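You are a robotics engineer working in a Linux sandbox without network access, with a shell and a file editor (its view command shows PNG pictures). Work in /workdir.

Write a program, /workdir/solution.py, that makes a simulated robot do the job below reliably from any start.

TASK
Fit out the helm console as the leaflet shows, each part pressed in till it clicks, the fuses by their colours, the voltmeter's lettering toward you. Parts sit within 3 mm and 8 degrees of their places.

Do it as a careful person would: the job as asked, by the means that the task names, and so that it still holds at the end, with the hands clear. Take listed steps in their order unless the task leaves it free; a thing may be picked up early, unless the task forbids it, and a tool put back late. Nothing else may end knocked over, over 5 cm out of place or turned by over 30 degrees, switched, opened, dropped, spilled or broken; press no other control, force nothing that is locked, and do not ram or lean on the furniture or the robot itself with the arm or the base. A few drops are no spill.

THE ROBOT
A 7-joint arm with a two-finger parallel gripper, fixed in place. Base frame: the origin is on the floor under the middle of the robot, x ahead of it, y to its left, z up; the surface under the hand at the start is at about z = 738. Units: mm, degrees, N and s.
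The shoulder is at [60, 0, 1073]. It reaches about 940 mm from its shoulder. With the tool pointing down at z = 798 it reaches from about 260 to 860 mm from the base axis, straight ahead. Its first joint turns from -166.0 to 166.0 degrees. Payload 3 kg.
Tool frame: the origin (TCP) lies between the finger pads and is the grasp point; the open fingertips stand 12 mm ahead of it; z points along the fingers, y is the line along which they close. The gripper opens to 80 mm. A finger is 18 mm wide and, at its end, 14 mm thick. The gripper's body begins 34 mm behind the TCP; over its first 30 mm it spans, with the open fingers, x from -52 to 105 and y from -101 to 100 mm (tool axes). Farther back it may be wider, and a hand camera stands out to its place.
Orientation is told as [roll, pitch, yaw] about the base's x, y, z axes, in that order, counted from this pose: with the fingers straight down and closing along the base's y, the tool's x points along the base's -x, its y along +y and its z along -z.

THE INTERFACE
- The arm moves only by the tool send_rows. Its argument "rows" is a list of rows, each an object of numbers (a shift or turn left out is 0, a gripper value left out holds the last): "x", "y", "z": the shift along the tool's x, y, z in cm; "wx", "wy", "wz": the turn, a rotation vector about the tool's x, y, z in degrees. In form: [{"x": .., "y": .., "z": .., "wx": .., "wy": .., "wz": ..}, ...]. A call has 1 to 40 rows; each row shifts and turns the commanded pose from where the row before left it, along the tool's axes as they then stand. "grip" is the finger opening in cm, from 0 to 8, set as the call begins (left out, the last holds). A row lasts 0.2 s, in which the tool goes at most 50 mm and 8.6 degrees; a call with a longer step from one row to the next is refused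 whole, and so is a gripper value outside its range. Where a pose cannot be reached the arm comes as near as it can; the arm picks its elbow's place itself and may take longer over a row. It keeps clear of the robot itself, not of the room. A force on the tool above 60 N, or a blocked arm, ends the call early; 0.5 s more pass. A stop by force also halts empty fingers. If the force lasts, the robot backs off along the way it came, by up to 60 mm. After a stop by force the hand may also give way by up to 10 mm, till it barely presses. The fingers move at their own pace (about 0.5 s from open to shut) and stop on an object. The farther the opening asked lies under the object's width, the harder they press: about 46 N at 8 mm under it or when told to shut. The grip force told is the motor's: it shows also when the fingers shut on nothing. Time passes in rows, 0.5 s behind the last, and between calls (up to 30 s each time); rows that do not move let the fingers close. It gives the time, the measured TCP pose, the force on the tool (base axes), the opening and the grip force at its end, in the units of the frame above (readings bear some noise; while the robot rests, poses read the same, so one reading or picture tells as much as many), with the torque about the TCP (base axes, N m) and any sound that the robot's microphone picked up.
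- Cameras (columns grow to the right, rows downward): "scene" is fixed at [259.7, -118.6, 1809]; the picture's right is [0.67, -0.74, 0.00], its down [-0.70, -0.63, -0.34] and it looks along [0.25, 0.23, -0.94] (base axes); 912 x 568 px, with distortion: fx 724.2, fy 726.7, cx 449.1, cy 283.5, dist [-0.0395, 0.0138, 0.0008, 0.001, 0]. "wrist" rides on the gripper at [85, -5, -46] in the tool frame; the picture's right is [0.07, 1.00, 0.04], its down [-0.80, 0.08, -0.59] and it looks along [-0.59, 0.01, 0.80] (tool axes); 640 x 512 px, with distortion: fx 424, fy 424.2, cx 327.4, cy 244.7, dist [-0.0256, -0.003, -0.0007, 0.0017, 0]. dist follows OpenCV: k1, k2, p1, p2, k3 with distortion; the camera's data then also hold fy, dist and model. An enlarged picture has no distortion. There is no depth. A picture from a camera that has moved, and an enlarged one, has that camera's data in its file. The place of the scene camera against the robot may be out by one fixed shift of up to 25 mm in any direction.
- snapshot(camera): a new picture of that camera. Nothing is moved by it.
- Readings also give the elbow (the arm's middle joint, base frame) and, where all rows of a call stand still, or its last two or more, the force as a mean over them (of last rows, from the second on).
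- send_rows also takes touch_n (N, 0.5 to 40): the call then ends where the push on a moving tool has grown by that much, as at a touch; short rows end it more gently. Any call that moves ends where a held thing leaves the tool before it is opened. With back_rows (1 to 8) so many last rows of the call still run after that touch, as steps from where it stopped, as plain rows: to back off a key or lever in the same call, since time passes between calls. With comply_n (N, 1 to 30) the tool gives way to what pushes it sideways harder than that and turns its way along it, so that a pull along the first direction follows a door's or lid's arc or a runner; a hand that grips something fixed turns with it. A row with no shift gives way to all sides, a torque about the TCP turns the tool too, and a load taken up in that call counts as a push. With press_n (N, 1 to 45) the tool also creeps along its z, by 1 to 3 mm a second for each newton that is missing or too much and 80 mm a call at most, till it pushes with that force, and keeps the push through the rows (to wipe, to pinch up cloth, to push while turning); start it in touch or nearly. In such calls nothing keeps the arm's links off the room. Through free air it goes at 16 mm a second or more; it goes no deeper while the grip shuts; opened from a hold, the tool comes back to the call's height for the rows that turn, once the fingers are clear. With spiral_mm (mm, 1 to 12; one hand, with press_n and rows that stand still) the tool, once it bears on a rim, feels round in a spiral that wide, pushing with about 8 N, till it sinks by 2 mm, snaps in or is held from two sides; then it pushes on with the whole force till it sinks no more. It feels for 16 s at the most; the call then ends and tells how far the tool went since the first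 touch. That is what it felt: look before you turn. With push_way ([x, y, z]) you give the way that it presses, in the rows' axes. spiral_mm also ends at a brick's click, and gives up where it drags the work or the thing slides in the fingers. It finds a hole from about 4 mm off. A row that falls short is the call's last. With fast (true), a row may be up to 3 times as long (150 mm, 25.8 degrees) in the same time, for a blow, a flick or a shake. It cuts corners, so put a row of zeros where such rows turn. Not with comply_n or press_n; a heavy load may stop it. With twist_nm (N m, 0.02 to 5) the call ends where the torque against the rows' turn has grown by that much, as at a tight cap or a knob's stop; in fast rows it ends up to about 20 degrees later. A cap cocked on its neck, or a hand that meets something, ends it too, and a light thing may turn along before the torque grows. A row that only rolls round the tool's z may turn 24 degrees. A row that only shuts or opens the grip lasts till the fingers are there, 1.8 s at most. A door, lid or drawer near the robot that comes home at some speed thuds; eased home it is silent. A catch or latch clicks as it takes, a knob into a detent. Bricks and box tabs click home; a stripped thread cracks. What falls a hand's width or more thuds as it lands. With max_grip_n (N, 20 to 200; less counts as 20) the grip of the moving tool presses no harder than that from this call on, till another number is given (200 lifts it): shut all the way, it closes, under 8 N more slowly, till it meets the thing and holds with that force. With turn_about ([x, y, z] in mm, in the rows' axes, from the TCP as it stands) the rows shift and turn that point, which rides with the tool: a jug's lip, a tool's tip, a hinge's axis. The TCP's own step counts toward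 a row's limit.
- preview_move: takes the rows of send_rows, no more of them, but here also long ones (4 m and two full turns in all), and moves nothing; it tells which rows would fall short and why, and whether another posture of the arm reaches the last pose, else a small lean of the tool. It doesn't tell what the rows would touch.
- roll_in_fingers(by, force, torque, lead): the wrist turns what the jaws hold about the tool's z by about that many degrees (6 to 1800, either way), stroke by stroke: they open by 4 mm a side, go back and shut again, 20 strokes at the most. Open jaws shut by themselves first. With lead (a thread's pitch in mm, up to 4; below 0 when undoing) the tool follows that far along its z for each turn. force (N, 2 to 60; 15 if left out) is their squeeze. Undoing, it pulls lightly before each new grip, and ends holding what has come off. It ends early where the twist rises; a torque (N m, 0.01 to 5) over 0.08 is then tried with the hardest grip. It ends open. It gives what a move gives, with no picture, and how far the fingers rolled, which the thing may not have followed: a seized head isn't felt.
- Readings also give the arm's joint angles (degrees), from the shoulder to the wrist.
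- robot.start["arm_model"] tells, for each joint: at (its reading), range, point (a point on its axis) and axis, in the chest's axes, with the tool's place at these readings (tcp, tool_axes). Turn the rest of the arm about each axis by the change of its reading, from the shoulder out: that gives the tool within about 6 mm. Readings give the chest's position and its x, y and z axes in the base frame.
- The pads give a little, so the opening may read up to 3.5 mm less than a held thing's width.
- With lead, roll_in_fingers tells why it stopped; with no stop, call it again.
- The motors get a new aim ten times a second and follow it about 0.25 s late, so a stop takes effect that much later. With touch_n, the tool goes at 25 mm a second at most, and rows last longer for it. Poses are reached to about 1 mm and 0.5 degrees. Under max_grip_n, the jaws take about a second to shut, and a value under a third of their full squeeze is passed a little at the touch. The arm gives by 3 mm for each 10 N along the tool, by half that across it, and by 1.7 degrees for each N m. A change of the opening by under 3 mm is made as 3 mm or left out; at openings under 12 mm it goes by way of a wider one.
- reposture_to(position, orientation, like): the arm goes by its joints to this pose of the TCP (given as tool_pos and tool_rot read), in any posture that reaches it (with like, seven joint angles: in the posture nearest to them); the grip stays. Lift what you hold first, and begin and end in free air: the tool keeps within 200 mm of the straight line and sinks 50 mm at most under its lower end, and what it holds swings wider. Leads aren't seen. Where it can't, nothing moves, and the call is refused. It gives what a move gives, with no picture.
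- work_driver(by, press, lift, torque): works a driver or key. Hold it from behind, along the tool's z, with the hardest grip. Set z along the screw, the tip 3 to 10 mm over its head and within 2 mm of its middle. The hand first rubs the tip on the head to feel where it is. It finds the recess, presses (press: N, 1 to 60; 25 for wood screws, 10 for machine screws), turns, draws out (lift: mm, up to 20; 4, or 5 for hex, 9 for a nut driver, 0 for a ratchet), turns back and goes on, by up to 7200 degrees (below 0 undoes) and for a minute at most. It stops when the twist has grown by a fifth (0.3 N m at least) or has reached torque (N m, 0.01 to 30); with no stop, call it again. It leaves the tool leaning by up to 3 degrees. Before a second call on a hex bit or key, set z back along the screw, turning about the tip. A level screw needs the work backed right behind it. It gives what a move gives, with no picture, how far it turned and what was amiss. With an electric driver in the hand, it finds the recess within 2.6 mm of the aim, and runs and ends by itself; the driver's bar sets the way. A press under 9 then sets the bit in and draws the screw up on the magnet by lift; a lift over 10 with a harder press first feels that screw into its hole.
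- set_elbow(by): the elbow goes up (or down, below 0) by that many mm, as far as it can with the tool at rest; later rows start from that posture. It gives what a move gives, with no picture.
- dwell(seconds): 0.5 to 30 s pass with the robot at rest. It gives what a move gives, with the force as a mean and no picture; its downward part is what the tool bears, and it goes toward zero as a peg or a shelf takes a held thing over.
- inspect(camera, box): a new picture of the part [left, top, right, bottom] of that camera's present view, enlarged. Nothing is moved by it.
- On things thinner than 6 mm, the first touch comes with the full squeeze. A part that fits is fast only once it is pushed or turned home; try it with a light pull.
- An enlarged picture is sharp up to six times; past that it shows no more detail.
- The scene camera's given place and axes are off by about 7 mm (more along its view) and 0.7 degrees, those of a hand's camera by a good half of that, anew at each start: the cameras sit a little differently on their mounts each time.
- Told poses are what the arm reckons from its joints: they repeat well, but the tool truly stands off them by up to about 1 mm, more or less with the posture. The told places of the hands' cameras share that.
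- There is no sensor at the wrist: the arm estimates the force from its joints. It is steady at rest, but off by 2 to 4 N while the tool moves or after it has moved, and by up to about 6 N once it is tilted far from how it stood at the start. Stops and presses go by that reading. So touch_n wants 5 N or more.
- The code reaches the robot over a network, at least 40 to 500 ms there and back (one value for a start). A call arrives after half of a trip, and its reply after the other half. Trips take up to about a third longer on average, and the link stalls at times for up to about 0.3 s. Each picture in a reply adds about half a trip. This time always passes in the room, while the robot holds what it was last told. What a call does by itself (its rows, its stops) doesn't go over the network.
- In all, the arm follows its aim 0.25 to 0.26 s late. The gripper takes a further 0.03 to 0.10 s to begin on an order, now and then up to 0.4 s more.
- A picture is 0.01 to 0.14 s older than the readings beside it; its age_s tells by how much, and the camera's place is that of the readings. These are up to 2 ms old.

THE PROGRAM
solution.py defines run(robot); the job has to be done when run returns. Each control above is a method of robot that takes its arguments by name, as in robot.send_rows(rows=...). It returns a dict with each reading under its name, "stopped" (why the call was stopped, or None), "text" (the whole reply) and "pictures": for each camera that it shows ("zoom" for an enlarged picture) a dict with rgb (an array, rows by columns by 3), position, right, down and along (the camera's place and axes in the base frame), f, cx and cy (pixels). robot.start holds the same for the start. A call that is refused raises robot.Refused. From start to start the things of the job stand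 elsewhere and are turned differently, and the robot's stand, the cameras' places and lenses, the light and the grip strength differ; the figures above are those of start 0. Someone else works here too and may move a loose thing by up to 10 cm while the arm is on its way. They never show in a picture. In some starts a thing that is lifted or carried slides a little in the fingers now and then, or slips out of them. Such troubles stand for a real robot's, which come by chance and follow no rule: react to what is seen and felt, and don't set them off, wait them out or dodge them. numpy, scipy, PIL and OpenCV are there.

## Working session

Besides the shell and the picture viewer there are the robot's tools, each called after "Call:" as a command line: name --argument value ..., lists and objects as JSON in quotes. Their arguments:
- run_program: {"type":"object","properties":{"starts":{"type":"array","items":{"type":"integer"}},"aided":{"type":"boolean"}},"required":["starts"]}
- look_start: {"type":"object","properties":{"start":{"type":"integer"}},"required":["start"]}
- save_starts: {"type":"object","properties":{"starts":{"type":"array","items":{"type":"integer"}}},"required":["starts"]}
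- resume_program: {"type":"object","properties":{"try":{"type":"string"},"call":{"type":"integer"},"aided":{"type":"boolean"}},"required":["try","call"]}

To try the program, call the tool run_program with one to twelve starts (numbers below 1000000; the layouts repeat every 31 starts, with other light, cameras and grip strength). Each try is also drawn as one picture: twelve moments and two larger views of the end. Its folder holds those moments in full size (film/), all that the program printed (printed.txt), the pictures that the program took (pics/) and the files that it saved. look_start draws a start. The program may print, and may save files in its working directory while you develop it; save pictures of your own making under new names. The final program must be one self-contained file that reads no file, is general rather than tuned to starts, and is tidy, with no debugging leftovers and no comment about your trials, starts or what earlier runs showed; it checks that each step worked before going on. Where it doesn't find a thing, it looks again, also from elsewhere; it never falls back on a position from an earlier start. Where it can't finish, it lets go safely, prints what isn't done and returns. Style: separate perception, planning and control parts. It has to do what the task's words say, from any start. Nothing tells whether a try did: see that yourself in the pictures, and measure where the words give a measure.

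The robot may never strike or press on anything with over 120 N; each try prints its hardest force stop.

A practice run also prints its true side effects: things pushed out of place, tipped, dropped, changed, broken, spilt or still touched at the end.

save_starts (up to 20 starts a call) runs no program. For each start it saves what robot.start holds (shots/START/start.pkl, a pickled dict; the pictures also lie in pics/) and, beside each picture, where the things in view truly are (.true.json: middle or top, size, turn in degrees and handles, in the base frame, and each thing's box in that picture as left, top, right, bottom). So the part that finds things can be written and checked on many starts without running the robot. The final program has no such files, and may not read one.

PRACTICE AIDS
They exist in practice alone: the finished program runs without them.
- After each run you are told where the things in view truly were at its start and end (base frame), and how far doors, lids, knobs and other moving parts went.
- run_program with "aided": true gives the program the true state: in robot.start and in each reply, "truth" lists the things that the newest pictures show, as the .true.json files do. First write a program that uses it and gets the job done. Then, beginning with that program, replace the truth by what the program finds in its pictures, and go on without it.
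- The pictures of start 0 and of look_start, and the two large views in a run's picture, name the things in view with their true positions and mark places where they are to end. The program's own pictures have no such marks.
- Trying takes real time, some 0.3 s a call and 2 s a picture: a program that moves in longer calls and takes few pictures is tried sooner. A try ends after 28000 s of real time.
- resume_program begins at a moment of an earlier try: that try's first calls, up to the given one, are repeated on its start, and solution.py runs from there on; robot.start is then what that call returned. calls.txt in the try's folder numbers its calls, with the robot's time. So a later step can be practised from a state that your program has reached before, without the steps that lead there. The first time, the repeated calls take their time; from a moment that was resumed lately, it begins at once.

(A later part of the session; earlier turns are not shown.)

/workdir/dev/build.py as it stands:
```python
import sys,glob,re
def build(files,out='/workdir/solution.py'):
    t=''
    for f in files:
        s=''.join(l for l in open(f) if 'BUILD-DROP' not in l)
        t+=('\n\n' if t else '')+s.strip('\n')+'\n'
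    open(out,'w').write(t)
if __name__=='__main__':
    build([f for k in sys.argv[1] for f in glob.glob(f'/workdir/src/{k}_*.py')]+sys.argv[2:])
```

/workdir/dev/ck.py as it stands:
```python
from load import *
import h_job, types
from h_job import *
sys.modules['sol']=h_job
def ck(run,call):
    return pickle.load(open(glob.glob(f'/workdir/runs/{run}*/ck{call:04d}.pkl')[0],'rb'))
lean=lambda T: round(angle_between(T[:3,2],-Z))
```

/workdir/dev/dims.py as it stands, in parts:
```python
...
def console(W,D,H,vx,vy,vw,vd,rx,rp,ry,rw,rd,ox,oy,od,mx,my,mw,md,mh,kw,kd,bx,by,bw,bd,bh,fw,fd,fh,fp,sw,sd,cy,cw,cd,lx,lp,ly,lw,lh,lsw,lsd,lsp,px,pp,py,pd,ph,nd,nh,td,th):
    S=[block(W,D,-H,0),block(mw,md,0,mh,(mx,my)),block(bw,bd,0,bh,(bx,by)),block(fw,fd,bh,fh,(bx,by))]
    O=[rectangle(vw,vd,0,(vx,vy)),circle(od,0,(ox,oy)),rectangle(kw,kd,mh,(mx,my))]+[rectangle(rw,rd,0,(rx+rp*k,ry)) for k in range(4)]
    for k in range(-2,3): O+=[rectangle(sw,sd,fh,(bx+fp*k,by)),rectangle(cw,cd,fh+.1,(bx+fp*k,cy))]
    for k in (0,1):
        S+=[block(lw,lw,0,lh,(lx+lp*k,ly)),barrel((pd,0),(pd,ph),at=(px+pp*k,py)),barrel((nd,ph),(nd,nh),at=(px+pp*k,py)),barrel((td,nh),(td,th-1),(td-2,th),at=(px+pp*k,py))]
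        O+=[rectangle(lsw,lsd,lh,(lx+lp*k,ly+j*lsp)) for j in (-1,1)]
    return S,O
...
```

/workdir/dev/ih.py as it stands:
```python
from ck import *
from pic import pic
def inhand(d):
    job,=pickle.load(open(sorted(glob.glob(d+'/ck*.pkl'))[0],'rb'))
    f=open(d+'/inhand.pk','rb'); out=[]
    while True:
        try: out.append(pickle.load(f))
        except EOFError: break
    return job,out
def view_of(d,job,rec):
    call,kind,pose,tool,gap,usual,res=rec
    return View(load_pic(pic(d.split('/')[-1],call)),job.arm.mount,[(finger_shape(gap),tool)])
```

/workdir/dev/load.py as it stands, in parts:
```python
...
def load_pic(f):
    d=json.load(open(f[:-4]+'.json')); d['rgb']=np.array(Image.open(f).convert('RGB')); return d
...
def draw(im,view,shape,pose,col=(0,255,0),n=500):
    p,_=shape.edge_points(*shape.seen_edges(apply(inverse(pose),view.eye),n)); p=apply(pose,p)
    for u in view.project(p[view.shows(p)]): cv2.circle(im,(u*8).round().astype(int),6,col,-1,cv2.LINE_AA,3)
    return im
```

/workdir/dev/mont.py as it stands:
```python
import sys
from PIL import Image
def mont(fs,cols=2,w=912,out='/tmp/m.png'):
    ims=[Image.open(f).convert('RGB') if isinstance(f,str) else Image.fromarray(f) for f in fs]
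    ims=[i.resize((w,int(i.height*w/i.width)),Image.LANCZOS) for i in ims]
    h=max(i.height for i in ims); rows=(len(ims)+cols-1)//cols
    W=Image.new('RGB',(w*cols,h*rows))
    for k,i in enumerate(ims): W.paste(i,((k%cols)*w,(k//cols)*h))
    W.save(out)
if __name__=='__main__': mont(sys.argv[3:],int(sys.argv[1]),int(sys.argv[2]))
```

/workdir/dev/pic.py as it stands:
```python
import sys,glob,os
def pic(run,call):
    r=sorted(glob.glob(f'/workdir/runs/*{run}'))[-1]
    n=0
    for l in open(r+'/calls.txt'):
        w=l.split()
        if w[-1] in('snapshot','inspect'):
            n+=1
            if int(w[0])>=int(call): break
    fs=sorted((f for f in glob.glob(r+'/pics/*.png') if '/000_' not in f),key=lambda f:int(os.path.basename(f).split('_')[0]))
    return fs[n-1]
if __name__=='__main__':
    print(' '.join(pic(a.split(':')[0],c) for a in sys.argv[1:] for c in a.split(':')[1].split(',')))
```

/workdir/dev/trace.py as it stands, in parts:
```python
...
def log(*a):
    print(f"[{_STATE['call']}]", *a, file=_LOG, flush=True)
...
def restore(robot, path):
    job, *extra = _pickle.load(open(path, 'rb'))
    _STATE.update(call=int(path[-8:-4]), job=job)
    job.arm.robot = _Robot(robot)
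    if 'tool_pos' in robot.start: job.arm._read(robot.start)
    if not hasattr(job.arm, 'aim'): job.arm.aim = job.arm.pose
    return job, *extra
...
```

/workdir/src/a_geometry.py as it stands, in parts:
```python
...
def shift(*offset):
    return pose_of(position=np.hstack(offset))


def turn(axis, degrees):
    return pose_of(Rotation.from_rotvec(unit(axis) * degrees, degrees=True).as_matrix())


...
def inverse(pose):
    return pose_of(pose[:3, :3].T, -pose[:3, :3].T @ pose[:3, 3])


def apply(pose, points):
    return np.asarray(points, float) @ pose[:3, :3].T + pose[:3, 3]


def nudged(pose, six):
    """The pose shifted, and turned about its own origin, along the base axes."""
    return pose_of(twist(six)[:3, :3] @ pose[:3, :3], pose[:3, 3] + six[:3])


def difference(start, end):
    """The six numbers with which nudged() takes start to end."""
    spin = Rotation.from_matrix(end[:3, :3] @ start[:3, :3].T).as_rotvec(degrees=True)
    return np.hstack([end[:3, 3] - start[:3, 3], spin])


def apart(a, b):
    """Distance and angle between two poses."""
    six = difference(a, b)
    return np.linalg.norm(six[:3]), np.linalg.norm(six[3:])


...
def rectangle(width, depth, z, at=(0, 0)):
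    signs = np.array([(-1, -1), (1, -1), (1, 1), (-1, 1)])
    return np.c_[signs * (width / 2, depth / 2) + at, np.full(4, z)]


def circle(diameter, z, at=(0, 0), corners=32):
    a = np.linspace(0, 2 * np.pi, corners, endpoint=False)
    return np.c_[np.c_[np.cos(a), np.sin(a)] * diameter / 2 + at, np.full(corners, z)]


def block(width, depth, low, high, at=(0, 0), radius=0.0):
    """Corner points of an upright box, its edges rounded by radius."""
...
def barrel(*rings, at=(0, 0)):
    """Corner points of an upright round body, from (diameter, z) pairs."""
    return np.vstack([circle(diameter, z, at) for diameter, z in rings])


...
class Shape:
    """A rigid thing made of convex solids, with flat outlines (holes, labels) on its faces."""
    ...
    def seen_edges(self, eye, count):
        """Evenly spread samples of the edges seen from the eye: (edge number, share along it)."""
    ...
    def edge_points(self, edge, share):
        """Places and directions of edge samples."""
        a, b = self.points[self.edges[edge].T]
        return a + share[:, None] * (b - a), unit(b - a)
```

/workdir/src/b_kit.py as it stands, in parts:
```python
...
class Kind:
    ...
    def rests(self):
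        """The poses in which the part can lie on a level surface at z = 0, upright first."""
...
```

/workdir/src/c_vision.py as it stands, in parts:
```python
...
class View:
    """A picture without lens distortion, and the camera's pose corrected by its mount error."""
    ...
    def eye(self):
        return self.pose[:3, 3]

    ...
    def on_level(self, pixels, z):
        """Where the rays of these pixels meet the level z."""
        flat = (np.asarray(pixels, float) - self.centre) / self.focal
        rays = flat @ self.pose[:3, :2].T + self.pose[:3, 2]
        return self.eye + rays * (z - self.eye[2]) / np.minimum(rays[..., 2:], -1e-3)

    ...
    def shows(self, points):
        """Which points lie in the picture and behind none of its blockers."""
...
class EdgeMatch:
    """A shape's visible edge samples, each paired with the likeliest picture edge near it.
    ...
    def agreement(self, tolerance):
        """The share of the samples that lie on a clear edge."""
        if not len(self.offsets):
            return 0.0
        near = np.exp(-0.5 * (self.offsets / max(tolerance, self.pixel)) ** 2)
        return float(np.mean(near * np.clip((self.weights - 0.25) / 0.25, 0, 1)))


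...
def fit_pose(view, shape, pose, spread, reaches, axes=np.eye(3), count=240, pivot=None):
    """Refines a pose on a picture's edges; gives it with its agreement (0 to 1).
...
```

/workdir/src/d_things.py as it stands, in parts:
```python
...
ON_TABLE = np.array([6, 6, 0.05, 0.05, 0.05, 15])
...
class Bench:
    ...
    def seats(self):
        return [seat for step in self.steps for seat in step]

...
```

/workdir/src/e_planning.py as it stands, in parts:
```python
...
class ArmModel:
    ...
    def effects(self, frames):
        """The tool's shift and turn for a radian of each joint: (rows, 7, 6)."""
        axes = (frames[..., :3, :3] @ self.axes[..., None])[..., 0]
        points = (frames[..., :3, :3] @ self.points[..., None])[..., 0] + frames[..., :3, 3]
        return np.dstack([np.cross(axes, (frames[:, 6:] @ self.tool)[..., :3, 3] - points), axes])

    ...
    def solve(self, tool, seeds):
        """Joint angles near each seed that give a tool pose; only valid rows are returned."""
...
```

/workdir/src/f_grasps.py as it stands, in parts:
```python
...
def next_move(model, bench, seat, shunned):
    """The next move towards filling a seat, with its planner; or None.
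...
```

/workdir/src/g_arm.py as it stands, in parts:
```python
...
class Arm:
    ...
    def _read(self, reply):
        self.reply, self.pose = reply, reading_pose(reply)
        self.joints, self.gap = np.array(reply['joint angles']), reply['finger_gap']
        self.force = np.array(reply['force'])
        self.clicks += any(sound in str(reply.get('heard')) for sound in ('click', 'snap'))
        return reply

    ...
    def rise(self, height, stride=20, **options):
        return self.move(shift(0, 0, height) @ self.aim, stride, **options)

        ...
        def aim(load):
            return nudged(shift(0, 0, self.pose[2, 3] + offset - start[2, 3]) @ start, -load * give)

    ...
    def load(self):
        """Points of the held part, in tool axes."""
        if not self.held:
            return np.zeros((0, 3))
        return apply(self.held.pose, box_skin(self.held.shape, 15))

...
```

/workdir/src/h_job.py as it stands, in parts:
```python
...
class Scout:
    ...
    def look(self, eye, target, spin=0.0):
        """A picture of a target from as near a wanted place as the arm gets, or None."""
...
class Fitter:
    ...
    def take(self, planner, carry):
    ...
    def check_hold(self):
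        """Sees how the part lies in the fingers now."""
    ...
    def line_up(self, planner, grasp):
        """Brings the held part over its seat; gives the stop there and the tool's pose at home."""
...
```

```bash
cd /workdir && cat > /tmp/exp.py <<'E'
def run(robot):
    job, = restore(robot, '/workdir/runs/026_start165/ck0084.pkl')
    arm, f, seat = job.arm, job.fitter, job.bench.seats[0]
    move, planner = next_move(arm.model, job.bench, seat, [])
    f.take(planner, move)
    stop, tool0 = f.line_up(planner, move.grasp)
    C = job.bench.console[:3, :3]
    for off in ((0, 0), (-1.3, 0), (-2.6, 0), (-4.5, 0), (-2.6, 2), (0, -1.5)):
        tool = shift(C @ (*off, 0)) @ tool0
        arm.move(shift(0, 0, 14) @ tool, 5, touch_n=9)
        arm.move(shift(0, 0, 2) @ tool, 1.5, touch_n=7)
        log('TOUCH', off, (arm.pose[:3, 3] - tool0[:3, 3]) @ C)
        t = arm.reply['time_s']
        r = arm._read(arm.robot.send_rows(rows=[{'z': 0}] * 2, press_n=12, spiral_mm=4, push_way=(-arm.aim[2, :3]).tolist()))
        log('SPIRAL', (arm.pose[:3, 3] - tool0[:3, 3]) @ C, r['time_s'] - t, r['stopped'], r['text'][:300] if off == (0, 0) else '')
        arm.look(apply(arm.pose, arm.held.middle), 25)
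        p = arm.pose; arm.aim = arm.pose
        arm.rise(14, 3)
        log('RISE', difference(p, arm.pose))
        arm.aim = arm.pose
        f.check_hold()
E
python3 dev/build.py abcdefgh dev/trace.py /tmp/exp.py
```

```text
(no output)
```

Call:
resume_program --try "026_start165" --call 84

```text
start 165: the program ran to its end; ended at 273 s after 53 calls; force stops 0; side effects: hp fuse4 is still touched; picture: runs/027_start165/film.png
truly, at the start (base frame, mm): lamp rocker middle [651.0, 318.0, 749.0], turned -96.0 degrees; lamp rocker middle [28.0, 668.0, 749.0], turned -131.0 degrees; lamp rocker middle [213.0, 463.0, 749.0], turned 126.0 degrees; horn rocker middle [138.0, 562.0, 749.0], turned 173.0 degrees; voltmeter middle [206.0, 780.0, 752.0], turned 139.0 degrees; power outlet barrel middle [257.0, 599.0, 757.0], turned 71.0 degrees; main switch grip middle [504.0, 251.0, 753.0], turned 84.0 degrees; cube relay middle [302.0, 697.0, 751.0], turned -70.0 degrees; cube relay middle [196.0, 720.0, 751.0], turned 113.0 degrees; terminal boot middle [330.0, 651.0, 747.0], turned -5.0 degrees; terminal boot middle [129.0, 655.0, 747.0], turned 172.0 degrees; blade fuse middle [742.0, 314.0, 740.0], turned 88.0 degrees; blade fuse middle [601.0, 342.0, 740.0], turned 118.0 degrees; blade fuse middle [486.0, 118.0, 740.0], turned -175.0 degrees; blade fuse middle [378.0, 209.0, 740.0], turned -64.0 degrees; blade fuse middle [558.0, 208.0, 740.0], turned -108.0 degrees
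truly, at the end (base frame, mm): lamp rocker middle [651.0, 318.0, 749.0], turned -96.0 degrees; lamp rocker middle [28.0, 668.0, 749.0], turned -131.0 degrees; lamp rocker middle [213.0, 463.0, 749.0], turned 126.0 degrees; horn rocker middle [138.0, 562.0, 749.0], turned 173.0 degrees; voltmeter middle [206.0, 780.0, 752.0], turned 139.0 degrees; power outlet barrel middle [257.0, 599.0, 757.0], turned 71.0 degrees; cube relay middle [302.0, 697.0, 751.0], turned -70.0 degrees; cube relay middle [196.0, 720.0, 751.0], turned 113.0 degrees; terminal boot middle [330.0, 651.0, 747.0], turned -5.0 degrees; terminal boot middle [129.0, 655.0, 747.0], turned 172.0 degrees; blade fuse middle [742.0, 314.0, 740.0], turned 88.0 degrees; blade fuse middle [378.0, 209.0, 740.0], turned -64.0 degrees; blade fuse middle [451.0, 484.0, 806.0], turned -45.0 degrees; fuse cover middle [750.0, 235.0, 751.0], turned 54.0 degrees; leaflet middle [598.0, 690.0, 870.0], turned -46.0 degrees; spare fuse block middle [612.0, 258.0, 743.0], turned 137.0 degrees
```

```bash
cd /workdir && W=420 dev/lg 027_start165 98 200 | grep -v "touch_n': 9"
```

```text
[98] repo [460. 485. 954.8] F [0.2 0.4 0.2] gap 17.9 
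[99] repo [460.2 484.4 865.] F [-0.8 1. 0.8] gap 17.9 
[100] CONSOLE [1.6 -1. -1.3]
[101] INHAND [0.3 0.1 0.3 -0. 0.9 -0.] origin [0.1 -0.2 -0.6] 0.79
[101] HOME [461.3 483.4 804.] green fuse lean 35 proud 2.9 entry 6.4
[103] send {'touch_n': 7} [461.5 483.1 810.4] F [0.5 0.7 2.3] gap 17.9 @ 8: touch 
[103] TOUCH (0, 0) [0.3 -0.1 6.4]
[104] send {'press_n': 12, 'spiral_mm': 4} [459. 484.4 806.8] F [0.5 1. -0.8] gap 17.9 @ 2: it sank and bears again, or is held from two sides {'the tool went since the first touch': [-2.6, 1.2, -3.6]}
[104] SPIRAL [-2.4 -0.9 2.8] 9.0 @ 2: it sank and bears again, or is held from two sides; the commanded pose is now the measured one time_s: 155.7
[106] send [458.4 484.2 820.3] F [0.5 0.6 -2.2] gap 17.9 
[106] RISE [-0.6 -0.2 13.5 0.1 0.1 0.]
[107] INHAND [-0.3 0.1 -0.6 -0.1 -1.1 0.] origin [-0.2 0. 0.9] 0.71
[109] send {'touch_n': 7} [460.9 485. 808.5] F [-0.3 2.2 1.1] gap 17.9 @ 8: touch 
[109] TOUCH (-1.3, 0) [-1.4 0.9 4.5]
[110] send {'press_n': 12, 'spiral_mm': 4} [460.1 484. 805.5] F [3.9 1.8 6.3] gap 17.9 {'the tool went since the first touch': [-1.0, -0.7, -2.9]}
[110] SPIRAL [-1.3 -0.4 1.5] 17.299999999999983 None 
[112] send [456.6 484.4 815.6] F [0.3 0.6 -1.4] gap 17.9 
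[112] RISE [-3.5 0.4 10.1 -0.3 0.3 -0.]
[113] INHAND [-0.3 -0.1 -0.5 0.1 -1. -0.] origin [0. 0.3 0.7] 0.79
[115] send {'touch_n': 7} [460.7 485.3 808.1] F [-0.5 0.9 1.6] gap 17.9 @ 8: touch 
[115] TOUCH (-2.6, 0) [-1.8 1. 4.1]
[116] send {'press_n': 12, 'spiral_mm': 4} [464.6 478.4 803.9] F [3.6 5.6 8.5] gap 17.9 {'the tool went since the first touch': [3.7, -6.5, -3.8]}
[116] SPIRAL [5.8 -1.4 -0.1] 17.30000000000001 None 
[118] send [461.6 477.5 813.4] F [0.6 2. -1.5] gap 17.9 
[118] RISE [-3. -0.9 9.5 -0.1 0.4 0.3]
[119] INHAND [-0.3 0. -0.5 -0. -7.8 0.] origin [-1.1 1. 2.4] 0.7
[121] send {'touch_n': 7} [459.3 486. 806.3] F [-0.2 1.6 1.] gap 17.9 
[121] TOUCH (-4.5, 0) [-3.3 0.5 2.3]
[122] send {'press_n': 12, 'spiral_mm': 4} [460.7 473.3 800.1] F [2.2 1. 6.8] gap 17.9 {'the tool went since the first touch': [1.3, -12.8, -5.9]}
[122] SPIRAL [6.5 -7.8 -3.9] 17.399999999999977 None 
[124] send [459.4 473.6 810.9] F [-0.1 2. -3.2] gap 17.9 
[124] RISE [-1.3 0.3 10.8 -0.2 0.1 0.1]
[125] INHAND [-0.4 -0.1 7.7 0. 5.8 0.] origin [-2.5 2.7 -7.5] 0.6
[127] send {'touch_n': 7} [461.5 487.1 806.6] F [0.3 0.9 1.2] gap 17.9 
[127] TOUCH (-2.6, 2) [-2.4 2.8 2.6]
[128] send {'press_n': 12, 'spiral_mm': 4} [471.4 480.8 798.5] F [1.8 1.4 0.8] gap 17.9 @ 2: it sank and bears again, or is held from two sides {'the tool went since the first touch': [10.2, -6.0, -5.6]}
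[128] SPIRAL [9.1 5. -5.5] 14.799999999999983 @ 2: it sank and bears again, or is held from two sides; the commanded pose is now the measured one 
[130] send [471.9 481.8 812.2] F [0.5 0.8 -3.] gap 17.9 
[130] RISE [0.5 1. 13.7 0.1 -0.1 -0.1]
[131] INHAND [-0.1 -0.1 -0.1 0. -0.6 0.] origin [-0. 0.2 0.3] 0.41
[133] send {'touch_n': 7} [460.1 481.2 806.4] F [-1.3 0. 1.3] gap 17.9 
[133] TOUCH (0, -1.5) [0.6 -2.4 2.4]
[134] send {'press_n': 12, 'spiral_mm': 4} [465.5 470. 796.1] F [-0.2 0.9 0.3] gap 17.9 @ 2: it sank and bears again, or is held from two sides {'the tool went since the first touch': [5.1, -11.2, -8.1]}
[134] SPIRAL [12.2 -6.9 -7.9] 14.5 @ 2: it sank and bears again, or is held from two sides; the commanded pose is now the measured one 
[136] send [465.4 470.1 810.2] F [1.2 1.8 -2.5] gap 17.9 
[136] RISE [-0.1 0.1 14.1 -0.1 -0.1 -0.]
[137] INHAND [0.2 -0. 0.4 -0. 1.1 0.] origin [0.2 -0.2 -0.8] 0.34
```

```bash
cd /workdir && grep -l -i 'slipped' runs/*/log.txt; grep -h -i -B7 -A8 'slipped' runs/*/log.txt | sed 's/  */ /g' | cut -c1-220 | head -50; grep -h -o "'heard': '[^']*'" runs/*/log.txt | sort | uniq -c
```

```text
    333 'heard': 'snap'
```

```bash
cd /workdir && grep -i -E 'slip|leaves|left the|lost|thud' runs/*/log.txt runs/*/printed.txt | sed 's/  */ /g' | cut -c1-250 | head; cat runs/02*/printed.txt | grep ':' | sed 's/.*: //' | sort | uniq -c | sort -rn | head -20
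```

```text
runs/017_start3/log.txt:[97] repo [513.2 212.6 821.6] F [ 1.9 -8.3 0. ] gap 0.0 the held thing left the tool 
runs/017_start3/log.txt:[97] SETBACK the arm stopped on its way: the held thing left the tool; the commanded pose is now the measured one
runs/017_start3/printed.txt:green fuse the arm stopped on its way: the held thing left the tool; the commanded pose is now the measured one
     28 1}
     24 the part has moved
     17 the part is not as it was seen
     12 the part does not enter its seat
      9 it found no way there; nothing moved
      5 it did not click
      2 there is no room for the hand
      2 the robot refused a move
      2 black rocker, black outlet
      2 Traceback (most recent call last):
      1 the console could not be measured
      1 green fuse, yellow fuse, red fuse, clear cover, black relay, black relay, red switch grip, black voltmeter, red boot, black boot, black rocker, black rocker, black rocker, red rocker, black outlet
      1 black boot, black rocker, black rocker, black rocker, red rocker, black outlet
      1 2}
```

```bash
cd /workdir && W=200 dev/lg 017_start3 84 104 | grep -v ADD | head -30; for a in "163 372 380" "164 715 735" "170 738 758" "174 300 307"; do set -- $a; echo == $1; W=140 dev/lg 026_start$1 $2 $3 | grep -E 'PLAN|CONFIRM|SETB|ADD'; done
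```

```text
[84] repo [256.4 572.2 774.8] F [-0.7 0.8 -0.7] gap 30.0 
[85] repo [246.5 590.7 805.8] F [-1.3 -1.6 -1.3] gap 30.0 
[87] CONFIRM fuse True [-0.5 0.7 -0. -0. 0. -0.3]
[88] send {'grip': 3.0} [246.7 590.6 805.6] F [-1.3 -1.6 -1.5] gap 30.0 
[89] send {'touch_n': 8} [264.5 592.4 772.6] F [-2.8 -0.6 2.1] gap 30.0 
[90] send {'touch_n': 7} [275.5 591.9 750.1] F [-2.6 0.7 0.7] gap 30.0 
[91] CONFIRM fuse True [0. 0. -0. 0. 0. -0.2]
[92] send {'touch_n': 6} [275. 592.2 746.1] F [-2.7 0.3 1.] gap 30.0 @ 8: touch 
[93] send {'grip': 0.0} [275.6 591.5 746.2] F [-2.1 1. -0.1] gap 17.4 
[94] INHAND [1.2 0.5 -0.8 -0. 1.1 -0.1] origin [0.3 -0.5 1.6] 0.98
[95] send [274.9 591.7 755.8] F [-1.5 0.1 -1.4] gap 17.4 
[96] send [246.3 592.1 805.8] F [-1.2 -1. -1.] gap 17.4 
[96] END take None
[96] BEGIN insert
[97] repo [513.2 212.6 821.6] F [1.9 -8.3 0.] gap 0.0 the held thing left the tool 
[97] SETBACK the arm stopped on its way: the held thing left the tool; the commanded pose is now the measured one
[98] send {'grip': 6.0} [509.2 220.7 821.1] F [-0.9 -0.4 -1.2] gap 59.8 
[99] repo [272.2 637.8 1045.7] F [-0.7 -0.9 -1.] gap 59.8 
[100] PLAN red fuse [281.9 -194.4 -36.6] up [-1. 0. 0.] (False, 'w', 18, 'lean', 10, 10, 'cost', ([0.3, 0.2, 0.]), 'proud', 0.0) 2.6 s
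[100] BEGIN take
[101] send {'grip': 3.0} [272.7 637.3 1044.7] F [-1.3 -1.3 -0.3] gap 29.8 
[102] repo [620. 178.3 902.7] F [-0.9 -0.4 -1.1] gap 29.8 
[103] repo [319.5 -221. 810.2] F [-0.2 0.8 -0.8] gap 29.8 
== 163
[372] CONFIRM cover True [-0.9 -0.5 0. 0. 0. 0.]
[375] CONFIRM cover False [0. 0. 0. 0. 0. 0.]
[376] SETBACK the part has moved
[379] ADD clear cover [427.2 -66.7 -27.1] 1.74 [0. 0. 1.]
[379] PLAN clear cover [427.2 -66.7 -27.1] up [0. 0. 1.] ('drag', 15, ([-58.7, 12.3, 0.])) 1.7 s
== 164
[718] CONFIRM rocker False [0. 0. 0. 0. 0. 0.]
[719] SETBACK the part has moved
[722] ADD black rocker [-399.4 63.3 -30.7] 1.59 [1. -0. 0.1]
[722] PLAN black rocker [-399.4 63.3 -30.7] up [1. -0. 0.1] (False, 'w', 43, 'lean', 0, 0, 'cost', ([0. , 0. , 0. , 6.4]), 'proud', 0.0) 4.5
[726] CONFIRM rocker True [-0.1 0.1 0. 0. 0. 0.3]
[730] CONFIRM rocker False [0. 0. 0. 0. 0. 0.]
[731] SETBACK the part has moved
[734] ADD black rocker [-398.9 63.1 -30.7] 1.6 [1. -0. 0.1]
[734] PLAN black rocker [-398.9 63.1 -30.7] up [1. -0. 0.1] (False, 'w', 38, 'lean', 0, 0, 'cost', ([0.2, 0. , 0.1, 6.7]), 'proud', 0.0) 3.9
== 170
[741] CONFIRM rocker False [0. 0. 0. 0. 0. 0.]
[742] SETBACK the part has moved
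[745] ADD black rocker [-229.9 -155.2 -27.9] 1.78 [1. -0. 0.1]
[745] PLAN black rocker [-229.9 -155.2 -27.9] up [1. -0. 0.1] (False, 'w', 39, 'lean', 0, 0, 'cost', ([0., 0., 0., 7.]), 'proud', 0.0) 4.9 s
[749] CONFIRM rocker True [-0.1 0.8 0. -0. 0. -0.2]
[753] CONFIRM rocker False [0. 0. 0. 0. 0. 0.]
[754] SETBACK the part has moved
[757] ADD black rocker [-230.2 -155. -27.9] 1.78 [1. -0. 0.1]
[757] PLAN black rocker [-230.2 -155. -27.9] up [1. -0. 0.1] (False, 'w', 39, 'lean', 0, 0, 'cost', ([0., 0., 0., 7.]), 'proud', 0.0) 4.1 s
== 174
[303] CONFIRM fuse False [0. 0. 0. 0. 0. 0.]
[304] SETBACK the part has moved
[307] ADD red fuse [185.4 -190. -40.] 1.82 [-1. 0. 0.]
[307] PLAN red fuse [185.4 -190. -40.] up [-1. 0. 0.] (False, 'w', 20, 'lean', 0, 0, 'cost', ([0. , 1.9, 0. , 10.]), 'proud', 0.0) 2.5 s
```

```bash
cd /workdir && python3 dev/mont.py 4 480 $(python3 dev/pic.py 026_start164:718,730 026_start170:741,753 026_start163:375 026_start174:303 026_start171:722,747); grep -B12 'SETBACK the part has moved' runs/026_start1{63,74}/log.txt | grep -E 'PLAN' | cut -c1-120
```

```text
runs/026_start163/log.txt-[368] PLAN clear cover [427.4 -66.8 -27. ] up [ 0. -0.  1.] ('drag', 15, array([-58.7,  12.3, 
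runs/026_start163/log.txt-[723] PLAN black rocker [-210.8    9.6  -30.2] up [ 1.  -0.   0.1] (False, 'w', 38, 'lean', 0,
runs/026_start174/log.txt-[295] PLAN red fuse [ 156.2 -138.8  -40. ] up [-1.  0.  0.] (False, 'w', 20, 'lean', 0, 0, 'co
```

View /tmp/m.png

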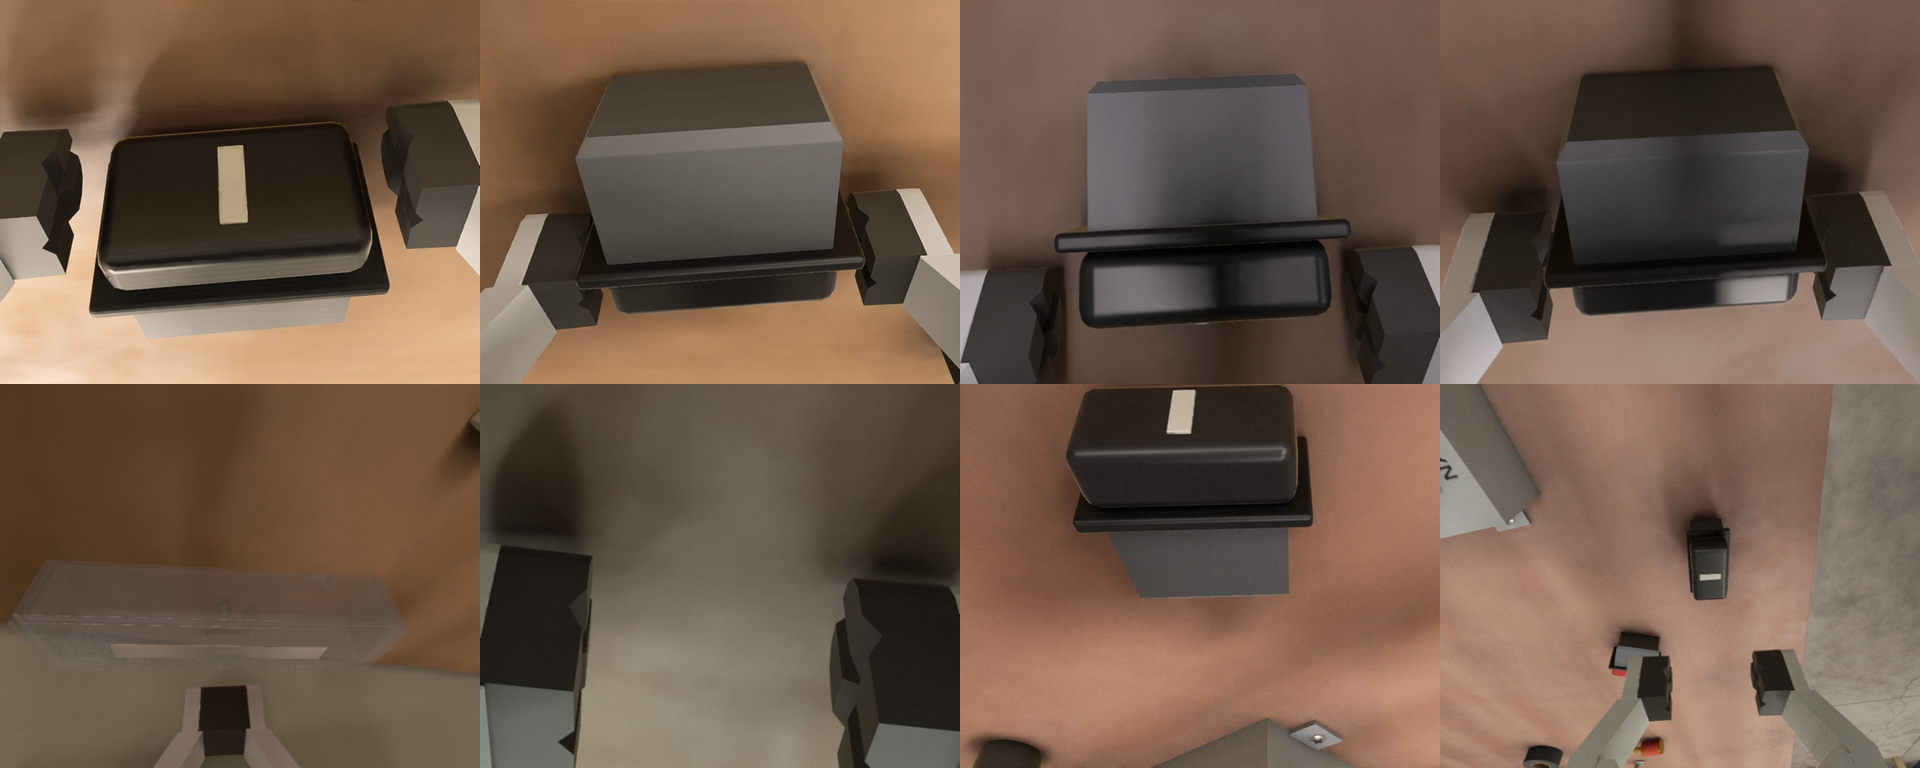

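```bash
cd /workdir && cat > dev/t46.py <<'E'
from ih import *
ims=[]
for run,c0,c in (('026_start164',None,718),('026_start164',None,730),('026_start170',None,741),('026_start170',None,753)):
    d='/workdir/runs/'+run
    f=[x for x in sorted(glob.glob(d+'/ck*.pkl')) if int(x[-8:-4])<c][-1]
    job,=pickle.load(open(f,'rb'))
    v=View(load_pic(pic(run,c)),job.arm.mount); tool=v.told@inverse(job.arm.told_camera)
    mid=v.on_level(v.size/2,job.bench.table_z+12)
    k=job.bench.kinds['rocker']; best=None
    for yaw in range(0,360,10):
      for r in k.rests[1:]:
        if abs(r[2,0])<0.9: continue
        p=shift(mid[:2],job.bench.table_z)@turn(Z,yaw)@r
        p,a=fit_pose(v,k.shape,p,ON_TABLE,(6,4,3,2,1.2,0.7))
        if not best or a>best[1]: best=p,a
    p2,a2=fit_pose(v,k.shape,best[0],(3,3,3,5,5,5),(2,1.5,1,1,.7,.7,.5,.5),count=600)
    print(best[1],a2,difference(best[0]@shift(k.shape.middle),p2@shift(k.shape.middle)),best[0][2,:3],p2[2,:3])
    im=draw(v.rgb.copy(),v,k.shape,best[0],(255,0,255)); ims.append(draw(im,v,k.shape,p2))
mont(ims,2,900)
E
cd dev && python3 t46.py; cat dims2.py | head -70
```

```text
0.42796515336455787 0.5220063248843986 [-0.21 -0.11 -0.06 -0.84  2.53  0.43] [ 1.   -0.    0.08] [ 0.99 -0.01  0.13]
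0.5434290603204187 0.6394483197604819 [-0.49 -0.31  0.5  -0.16  0.91 -1.45] [1.   0.   0.08] [1.   0.   0.07]
0.5982081607839251 0.8023050376465188 [-0.24 -0.3   1.33 -0.66  1.76  0.19] [ 1.   -0.    0.08] [ 0.99 -0.01  0.12]
0.5137930986756013 0.7103818404555748 [ 0.97 -0.34  1.77 -0.34  1.82  0.21] [1.   0.   0.08] [ 0.99 -0.01  0.12]
from dims import *
def chamfered(w,d,lo,hi,c,ch,at=(0,0)): return np.vstack([block(w,d,lo+ch,hi,at),rectangle(w-2*c,d-2*c,lo,at)])
def rocker(w,d,h,c,ch,bw,bd,bh,br,pw,pd,ph,pr,lw,ld,lh):
    return [chamfered(w,d,-h,0,c,ch),block(bw,bd,0,bh,radius=br),block(pw,pd,bh,ph,radius=pr),block(lw,ld,ph,lh)],[]
def fuse(t,w,h,ht,hw,hh,r,bt,bw,bl,bp):
    return [block(t,w,0,h,radius=r),block(ht,hw,h,hh,radius=r)]+[block(bt,bw,-bl,0,(0,k*bp)) for k in (-1,1)],[]
def relay(w,h,r,bt,bw,bl,bx,by):
    return [block(w,w,0,h,radius=r)]+[block(bw,bt,-bl,0,(j*bx,k*by)) for k in (-1,1) for j in (-1,1)],[]
def volt(w,d,h,c,ch,bw,bd,bh,r,sw,sd,sy):
    return [chamfered(w,d,-h,0,c,ch),block(bw,bd,0,bh,radius=r)],[rectangle(sw,sd,bh+.1,(0,sy))]
def boot(d,h,d1,h1,d2,h2,d3,h3): return [barrel((d,0),(d,h),(d1,h1),(d2,h2),(d3,h3))],[]
def outlet(d,h,c,ch,fd,fh,td,th,hd): return [barrel((d-2*c,-h),(d,ch-h),(d,0)),barrel((fd,0),(fd,fh)),barrel((td,fh),(td,th))],[circle(hd,th)]
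def grip(w,d,h,c,ch,dd,dh,bw,bd,bh,r): return [chamfered(w,d,-h,0,c,ch),barrel((dd,0),(dd,dh)),block(bw,bd,dh,bh,radius=r)],[]
def cover(w,d,h,lw,ld): return [block(w,d,0,h)],[rectangle(lw,ld,h+.1)]
def place(build,par,c,R,s):
    sh=Shape(*build(**par)); return shift(c)@R@shift(-sh.middle*s)
if __name__=='__main__':
    V=[View(v[1]) for v in pickle.load(open('../runs/006_start0/views.pkl','rb'))]
    _,r,_=pickle.load(open('console0.pkl','rb')); s=.9284; ims=[]
    lie=lambda yaw,t: turn(Z,yaw)@turn(Y,t)
    jobs=[(rocker,dict(w=20.4,d=36,h=26,c=1.2,ch=2.5,bw=25.5,bd=46.5,bh=2.5,br=.8,pw=20,pd=40,ph=13.5,pr=2.5,lw=11,ld=4,lh=14),[((411,105,749),lie(39+180,84),(25,26)),((510,354,749),lie(53,84),(45,46))]),
     (fuse,dict(t=4.4,w=19,h=10.5,ht=5.4,hw=19.4,hh=12.5,r=.4,bt=.8,bw=5.2,bl=6.6,bp=4.8),[((508,-41,740),lie(13,87),(28,29))]),
     (relay,dict(w=28.4,h=25,r=1.5,bt=.8,bw=6.3,bl=11,bx=6,by=8),[((394,424,751),lie(52,90),(39,40,41)),((470,553,751),lie(205,90),(42,43,44))]),
     (volt,dict(w=45,d=25.5,h=20,c=1.2,ch=2.5,bw=50.6,bd=31.3,bh=9,r=1,sw=39,sd=17,sy=3.5),[((383,330,751),turn(Z,85),(36,37,38))]),
     (boot,dict(d=21.3,h=14,d1=20.5,h1=17,d2=18,h2=19,d3=13,h3=20),[((351,109,747),turn(Z,0),(34,35))]),
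     (outlet,dict(d=29,h=26,c=1.2,ch=2.5,fd=37.5,fh=3,td=32,th=14.5,hd=21),[((644,395,756),turn(Z,0),(47,48))]),
     (grip,dict(w=10,d=17,h=12,c=1,ch=2,dd=32,dh=5,bw=10,bd=30,bh=20,r=2),[((706,418,753),turn(Z,139),(49,50,51))]),
     (cover,dict(w=135,d=35,h=28,lw=80,ld=10),[((398,-63,751),turn(Z,-160),(31,32,33))])]
    for b,par,L in jobs:
        obs=[];P=[]
        for i,(c,R,vs) in enumerate(L):
            P.append(place(b,par,c,R,s)); obs+=[(V[v],len(obs)+j,i,s) for j,v in enumerate(vs)]
        _,_,P=fitdims(b,par,obs,P,reaches=(30,20,14,8),fixed=list(par),mount=r[0],msig=(.01,.001),vsig=(.1,.01),verbose=False)
        print(b.__name__); p,rr,P=fitdims(b,par,obs,P,reaches=(12,10,8,6,4,3,2,2),mount=r[0],msig=(.01,.001),vsig=(.1,.01),psig=.5)
        sh=Shape(*b(**p)); print('   size',(sh.high-sh.low)*s,[(apply(T,sh.middle*s),apply(T,sh.points*s)[:,2].min().round(2),angle_between(T[:3,2],Z).round(1)) for T in P])
        ims+=[draw(v,sh,P[i],s) for v,g,i,_ in obs[:2]]
    mont(ims,4,480)
```

View /tmp/m.png

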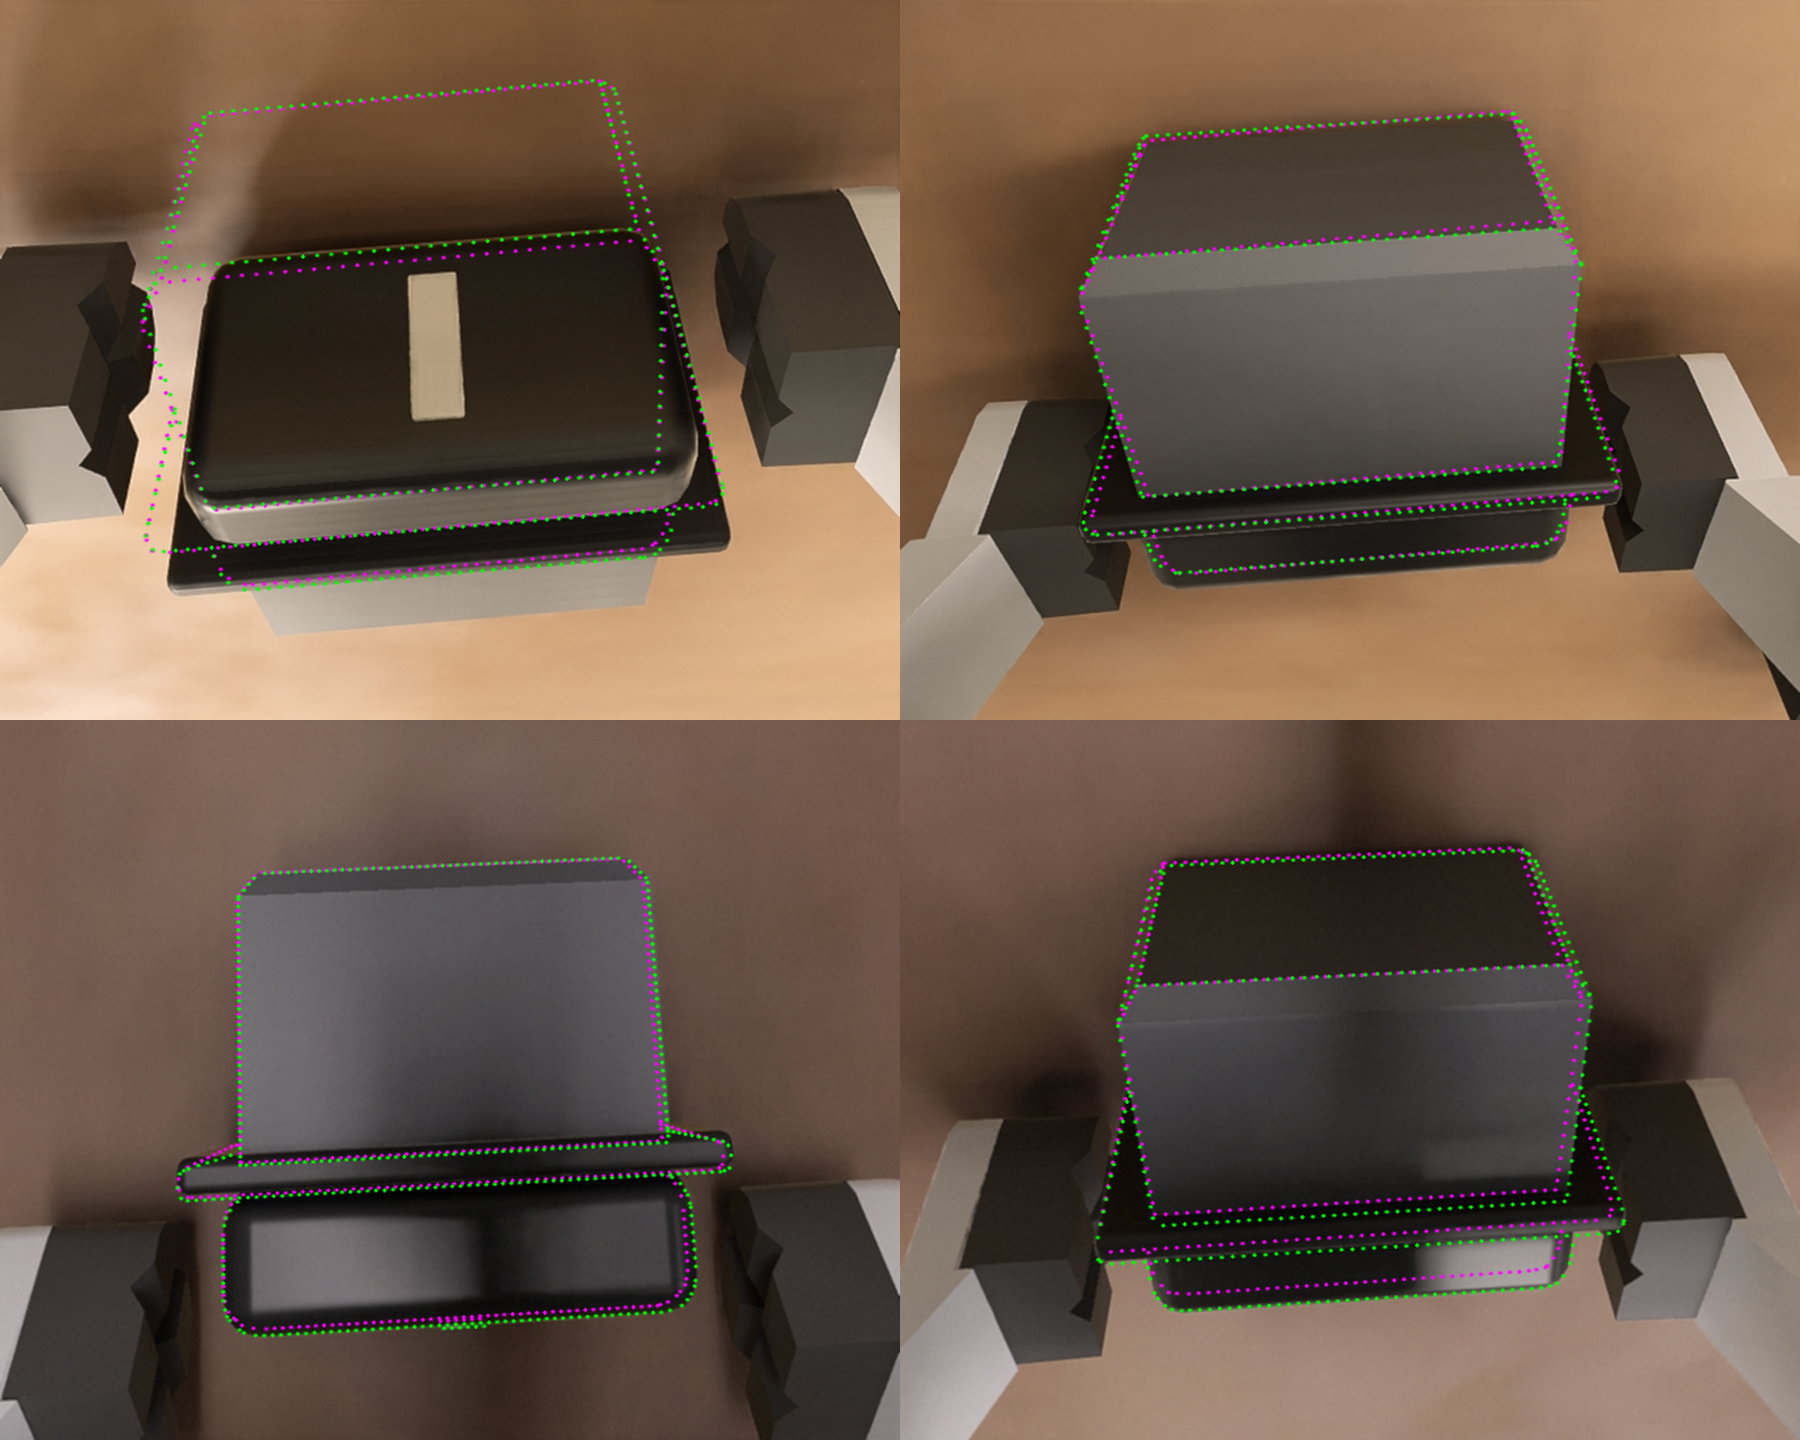

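```bash
cd /workdir && cat > dev/t47.py <<'E'
from ih import *
import collections
def ch(w,d,h,c,l): return np.vstack([block(w,d,l-h,0),rectangle(w-2*c,d-2*c,-h)])
M={}
M['rocker']=(lambda w,d,h,c,l,bw,bd,bh,pw,pd,ph,pr,lw,ld,lh:([ch(w,d,h,c,l),block(bw,bd,0,bh,radius=.8),block(pw,pd,bh,ph,radius=pr),block(lw,ld,ph,lh)],[]),
  dict(w=20,d=36,h=25,c=1.5,l=2.3,bw=26,bd=46,bh=2.5,pw=20,pd=40,ph=14,pr=3,lw=12,ld=4,lh=14.5))
M['fuse']=(lambda t,w,h,ht,hw,hh,bt,bw,bl,bp:([block(t,w,0,h,radius=.4),block(ht,hw,h,hh,radius=.4)]+[block(bt,bw,-bl,0,(0,k*bp)) for k in (-1,1)],[]),
  dict(t=4.3,w=18.5,h=10.6,ht=5.3,hw=19.1,hh=12.3,bt=.85,bw=5.25,bl=6.5,bp=4.65))
M['relay']=(lambda w,h,r,bt,bw,bl,bx,by:([block(w,w,0,h,radius=r)]+[block(bw,bt,-bl,0,(j*bx,k*by)) for k in (-1,1) for j in (-1,1)],[]),
  dict(w=27.8,h=24.8,r=1.3,bt=.85,bw=6.25,bl=10.6,bx=6,by=8))
M['voltmeter']=(lambda w,d,h,bw,bd,bh,r,sw,sd,sy:([ch(w,d,h,1.5,2.4),block(bw,bd,0,bh,radius=r)],[rectangle(sw,sd,bh+.1,(0,sy))]),
  dict(w=45,d=26,h=19,bw=49.7,bd=30.8,bh=10.3,r=1.3,sw=40,sd=17,sy=3.5))
M['outlet']=(lambda d,h,fd,fh,td,th,hd:([barrel((d-2.8,-h),(d,2.4-h),(d,0)),barrel((fd,0),(fd,fh)),barrel((td,fh),(td,th))],[circle(hd,th)]),dict(d=28.2,h=26,fd=37,fh=3,td=32,th=14,hd=21))
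M['switch grip']=(lambda w,d,h,dd,dh,bw,bd,bh,r:([ch(w,d,h,1.5,2),barrel((dd,0),(dd,dh)),block(bw,bd,dh,bh,radius=r)],[]),dict(w=10,d=16.4,h=11.2,dd=32,dh=5,bw=10,bd=31.7,bh=21,r=2))
obs=collections.defaultdict(list)
for d in sorted(glob.glob('/workdir/runs/026*')):
    if d[-3:]=='165': continue
    job,recs=inhand(d)
    for rec in recs[:60]:
        if rec[1] in M and rec[6][1]>0.5 and apart(rec[2],rec[6][0])[0]<2 and sum(o[3]==d for o in obs[rec[1]])<10: obs[rec[1]].append([view_of(d,job,rec),rec[6][0],job.bench.scale,d,rec[3],np.zeros(6)])
for name,(build,par) in M.items():
    p=np.array(list(par.values()),float); p0=p.copy(); O=obs[name]
    for reach in (1.5,1.2,1,.8,.6,.5,.5,.4,.4):
        sh=Shape(*build(*p)); D=[]
        for k in range(len(p)):
            q=p.copy(); q[k]+=.001; s,o=build(*q); D.append((np.vstack(s+o)-sh.points)/.001)
        D=np.array(D); H=np.eye(len(p))/.4**2; g=-(p-p0)/.4**2; per=[]; ag=[]
        for v,pose,sc,_,tool,dr in O:
            e,s=sh.seen_edges(apply(inverse(pose),v.eye)/sc,600); ok=v.shows(apply(pose,sh.edge_points(e,s)[0]*sc)); e,s=e[ok],s[ok]
            m=EdgeMatch(v,sh,pose,reach,600,sc); ag.append(m.agreement(.25))
            dP=(D[:,sh.edges[e,0]]*(1-s)[:,None]+D[:,sh.edges[e,1]]*s[:,None])@pose[:3,:3].T*sc
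            A=np.einsum('kni,ni->nk',dP,m.ways); B=m.effects(pose[:3,3],np.eye(3))
            w=m.weights/(1+(m.offsets/(.35*reach))**2)**2/.5**2; sp=np.array([.7,.7,.7,2,2,2])
            Hb=(B.T*w)@B+np.diag(sp**-2.); gb=(B.T*w)@m.offsets-dr/sp**2; C=(A.T*w)@B; Hi=np.linalg.inv(Hb)
            H+=(A.T*w)@A-C@Hi@C.T; g+=(A.T*w)@m.offsets-C@Hi@gb; per.append((Hi,gb,C))
        dp=np.linalg.solve(H,g); p+=dp
        for o,(Hi,gb,C) in zip(O,per):
            st=Hi@(gb-C.T@dp); o[1]=nudged(o[1],st); o[5]=o[5]+st
    print(name,len(O),'agree %.2f'%np.mean(ag),' '.join('%s=%.2f(%.2f)'%(k,x,e) for k,x,e in zip(par,p,np.sqrt(np.diag(np.linalg.inv(H))))))
sz=collections.defaultdict(list)
for f in glob.glob('/workdir/shots/*/pics/*scene.true.json'):
    T=json.load(open(f))['things']; c=[t for t in T if t['name']=='fuse cover']
    if c:
        for t in T:
            if 'size' in t: sz[t['name']].append(np.array(t['size'])/max(c[0]['size'])*134.8); sz[t['name']+' tilt'].append(t.get('tilt',0))
for k,v in sz.items():
    if 'tilt' not in k and len(v)>12: print(k,np.mean(v,0),collections.Counter(sz[k+' tilt']).most_common(4))
E
cd dev && python3 t47.py
```

```text
rocker 106 agree 0.84 w=20.19(0.04) d=36.47(0.04) h=24.44(0.04) c=1.53(0.04) l=2.32(0.08) bw=24.91(0.04) bd=46.08(0.06) bh=2.81(0.02) pw=20.55(0.04) pd=40.17(0.07) ph=14.53(0.03) pr=2.99(0.07) lw=11.95(0.07) ld=4.05(0.03) lh=15.07(0.04)
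fuse 110 agree 0.95 t=4.47(0.03) w=18.54(0.13) h=10.44(0.02) ht=5.35(0.02) hw=19.17(0.32) hh=12.42(0.02) bt=0.87(0.03) bw=5.32(0.01) bl=6.59(0.02) bp=4.73(0.01)
relay 59 agree 0.91 w=27.78(0.04) h=24.86(0.06) r=1.22(0.07) bt=0.89(0.01) bw=6.26(0.05) bl=10.61(0.04) bx=6.00(0.03) by=8.05(0.01)
voltmeter 21 agree 0.96 w=44.95(0.11) d=26.08(0.06) h=17.97(0.08) bw=49.77(0.12) bd=30.79(0.07) bh=11.13(0.06) r=1.45(0.11) sw=40.03(0.11) sd=17.06(0.04) sy=3.51(0.03)
outlet 18 agree 0.92 d=28.27(0.08) h=25.68(0.11) fd=37.02(0.10) fh=3.06(0.04) td=31.21(0.09) th=14.10(0.05) hd=20.91(0.08)
switch grip 19 agree 0.97 w=10.22(0.08) d=16.31(0.14) h=11.07(0.07) dd=31.87(0.08) dh=5.07(0.03) bw=10.11(0.05) bd=31.99(0.16) bh=21.00(0.06) r=1.93(0.09)
```

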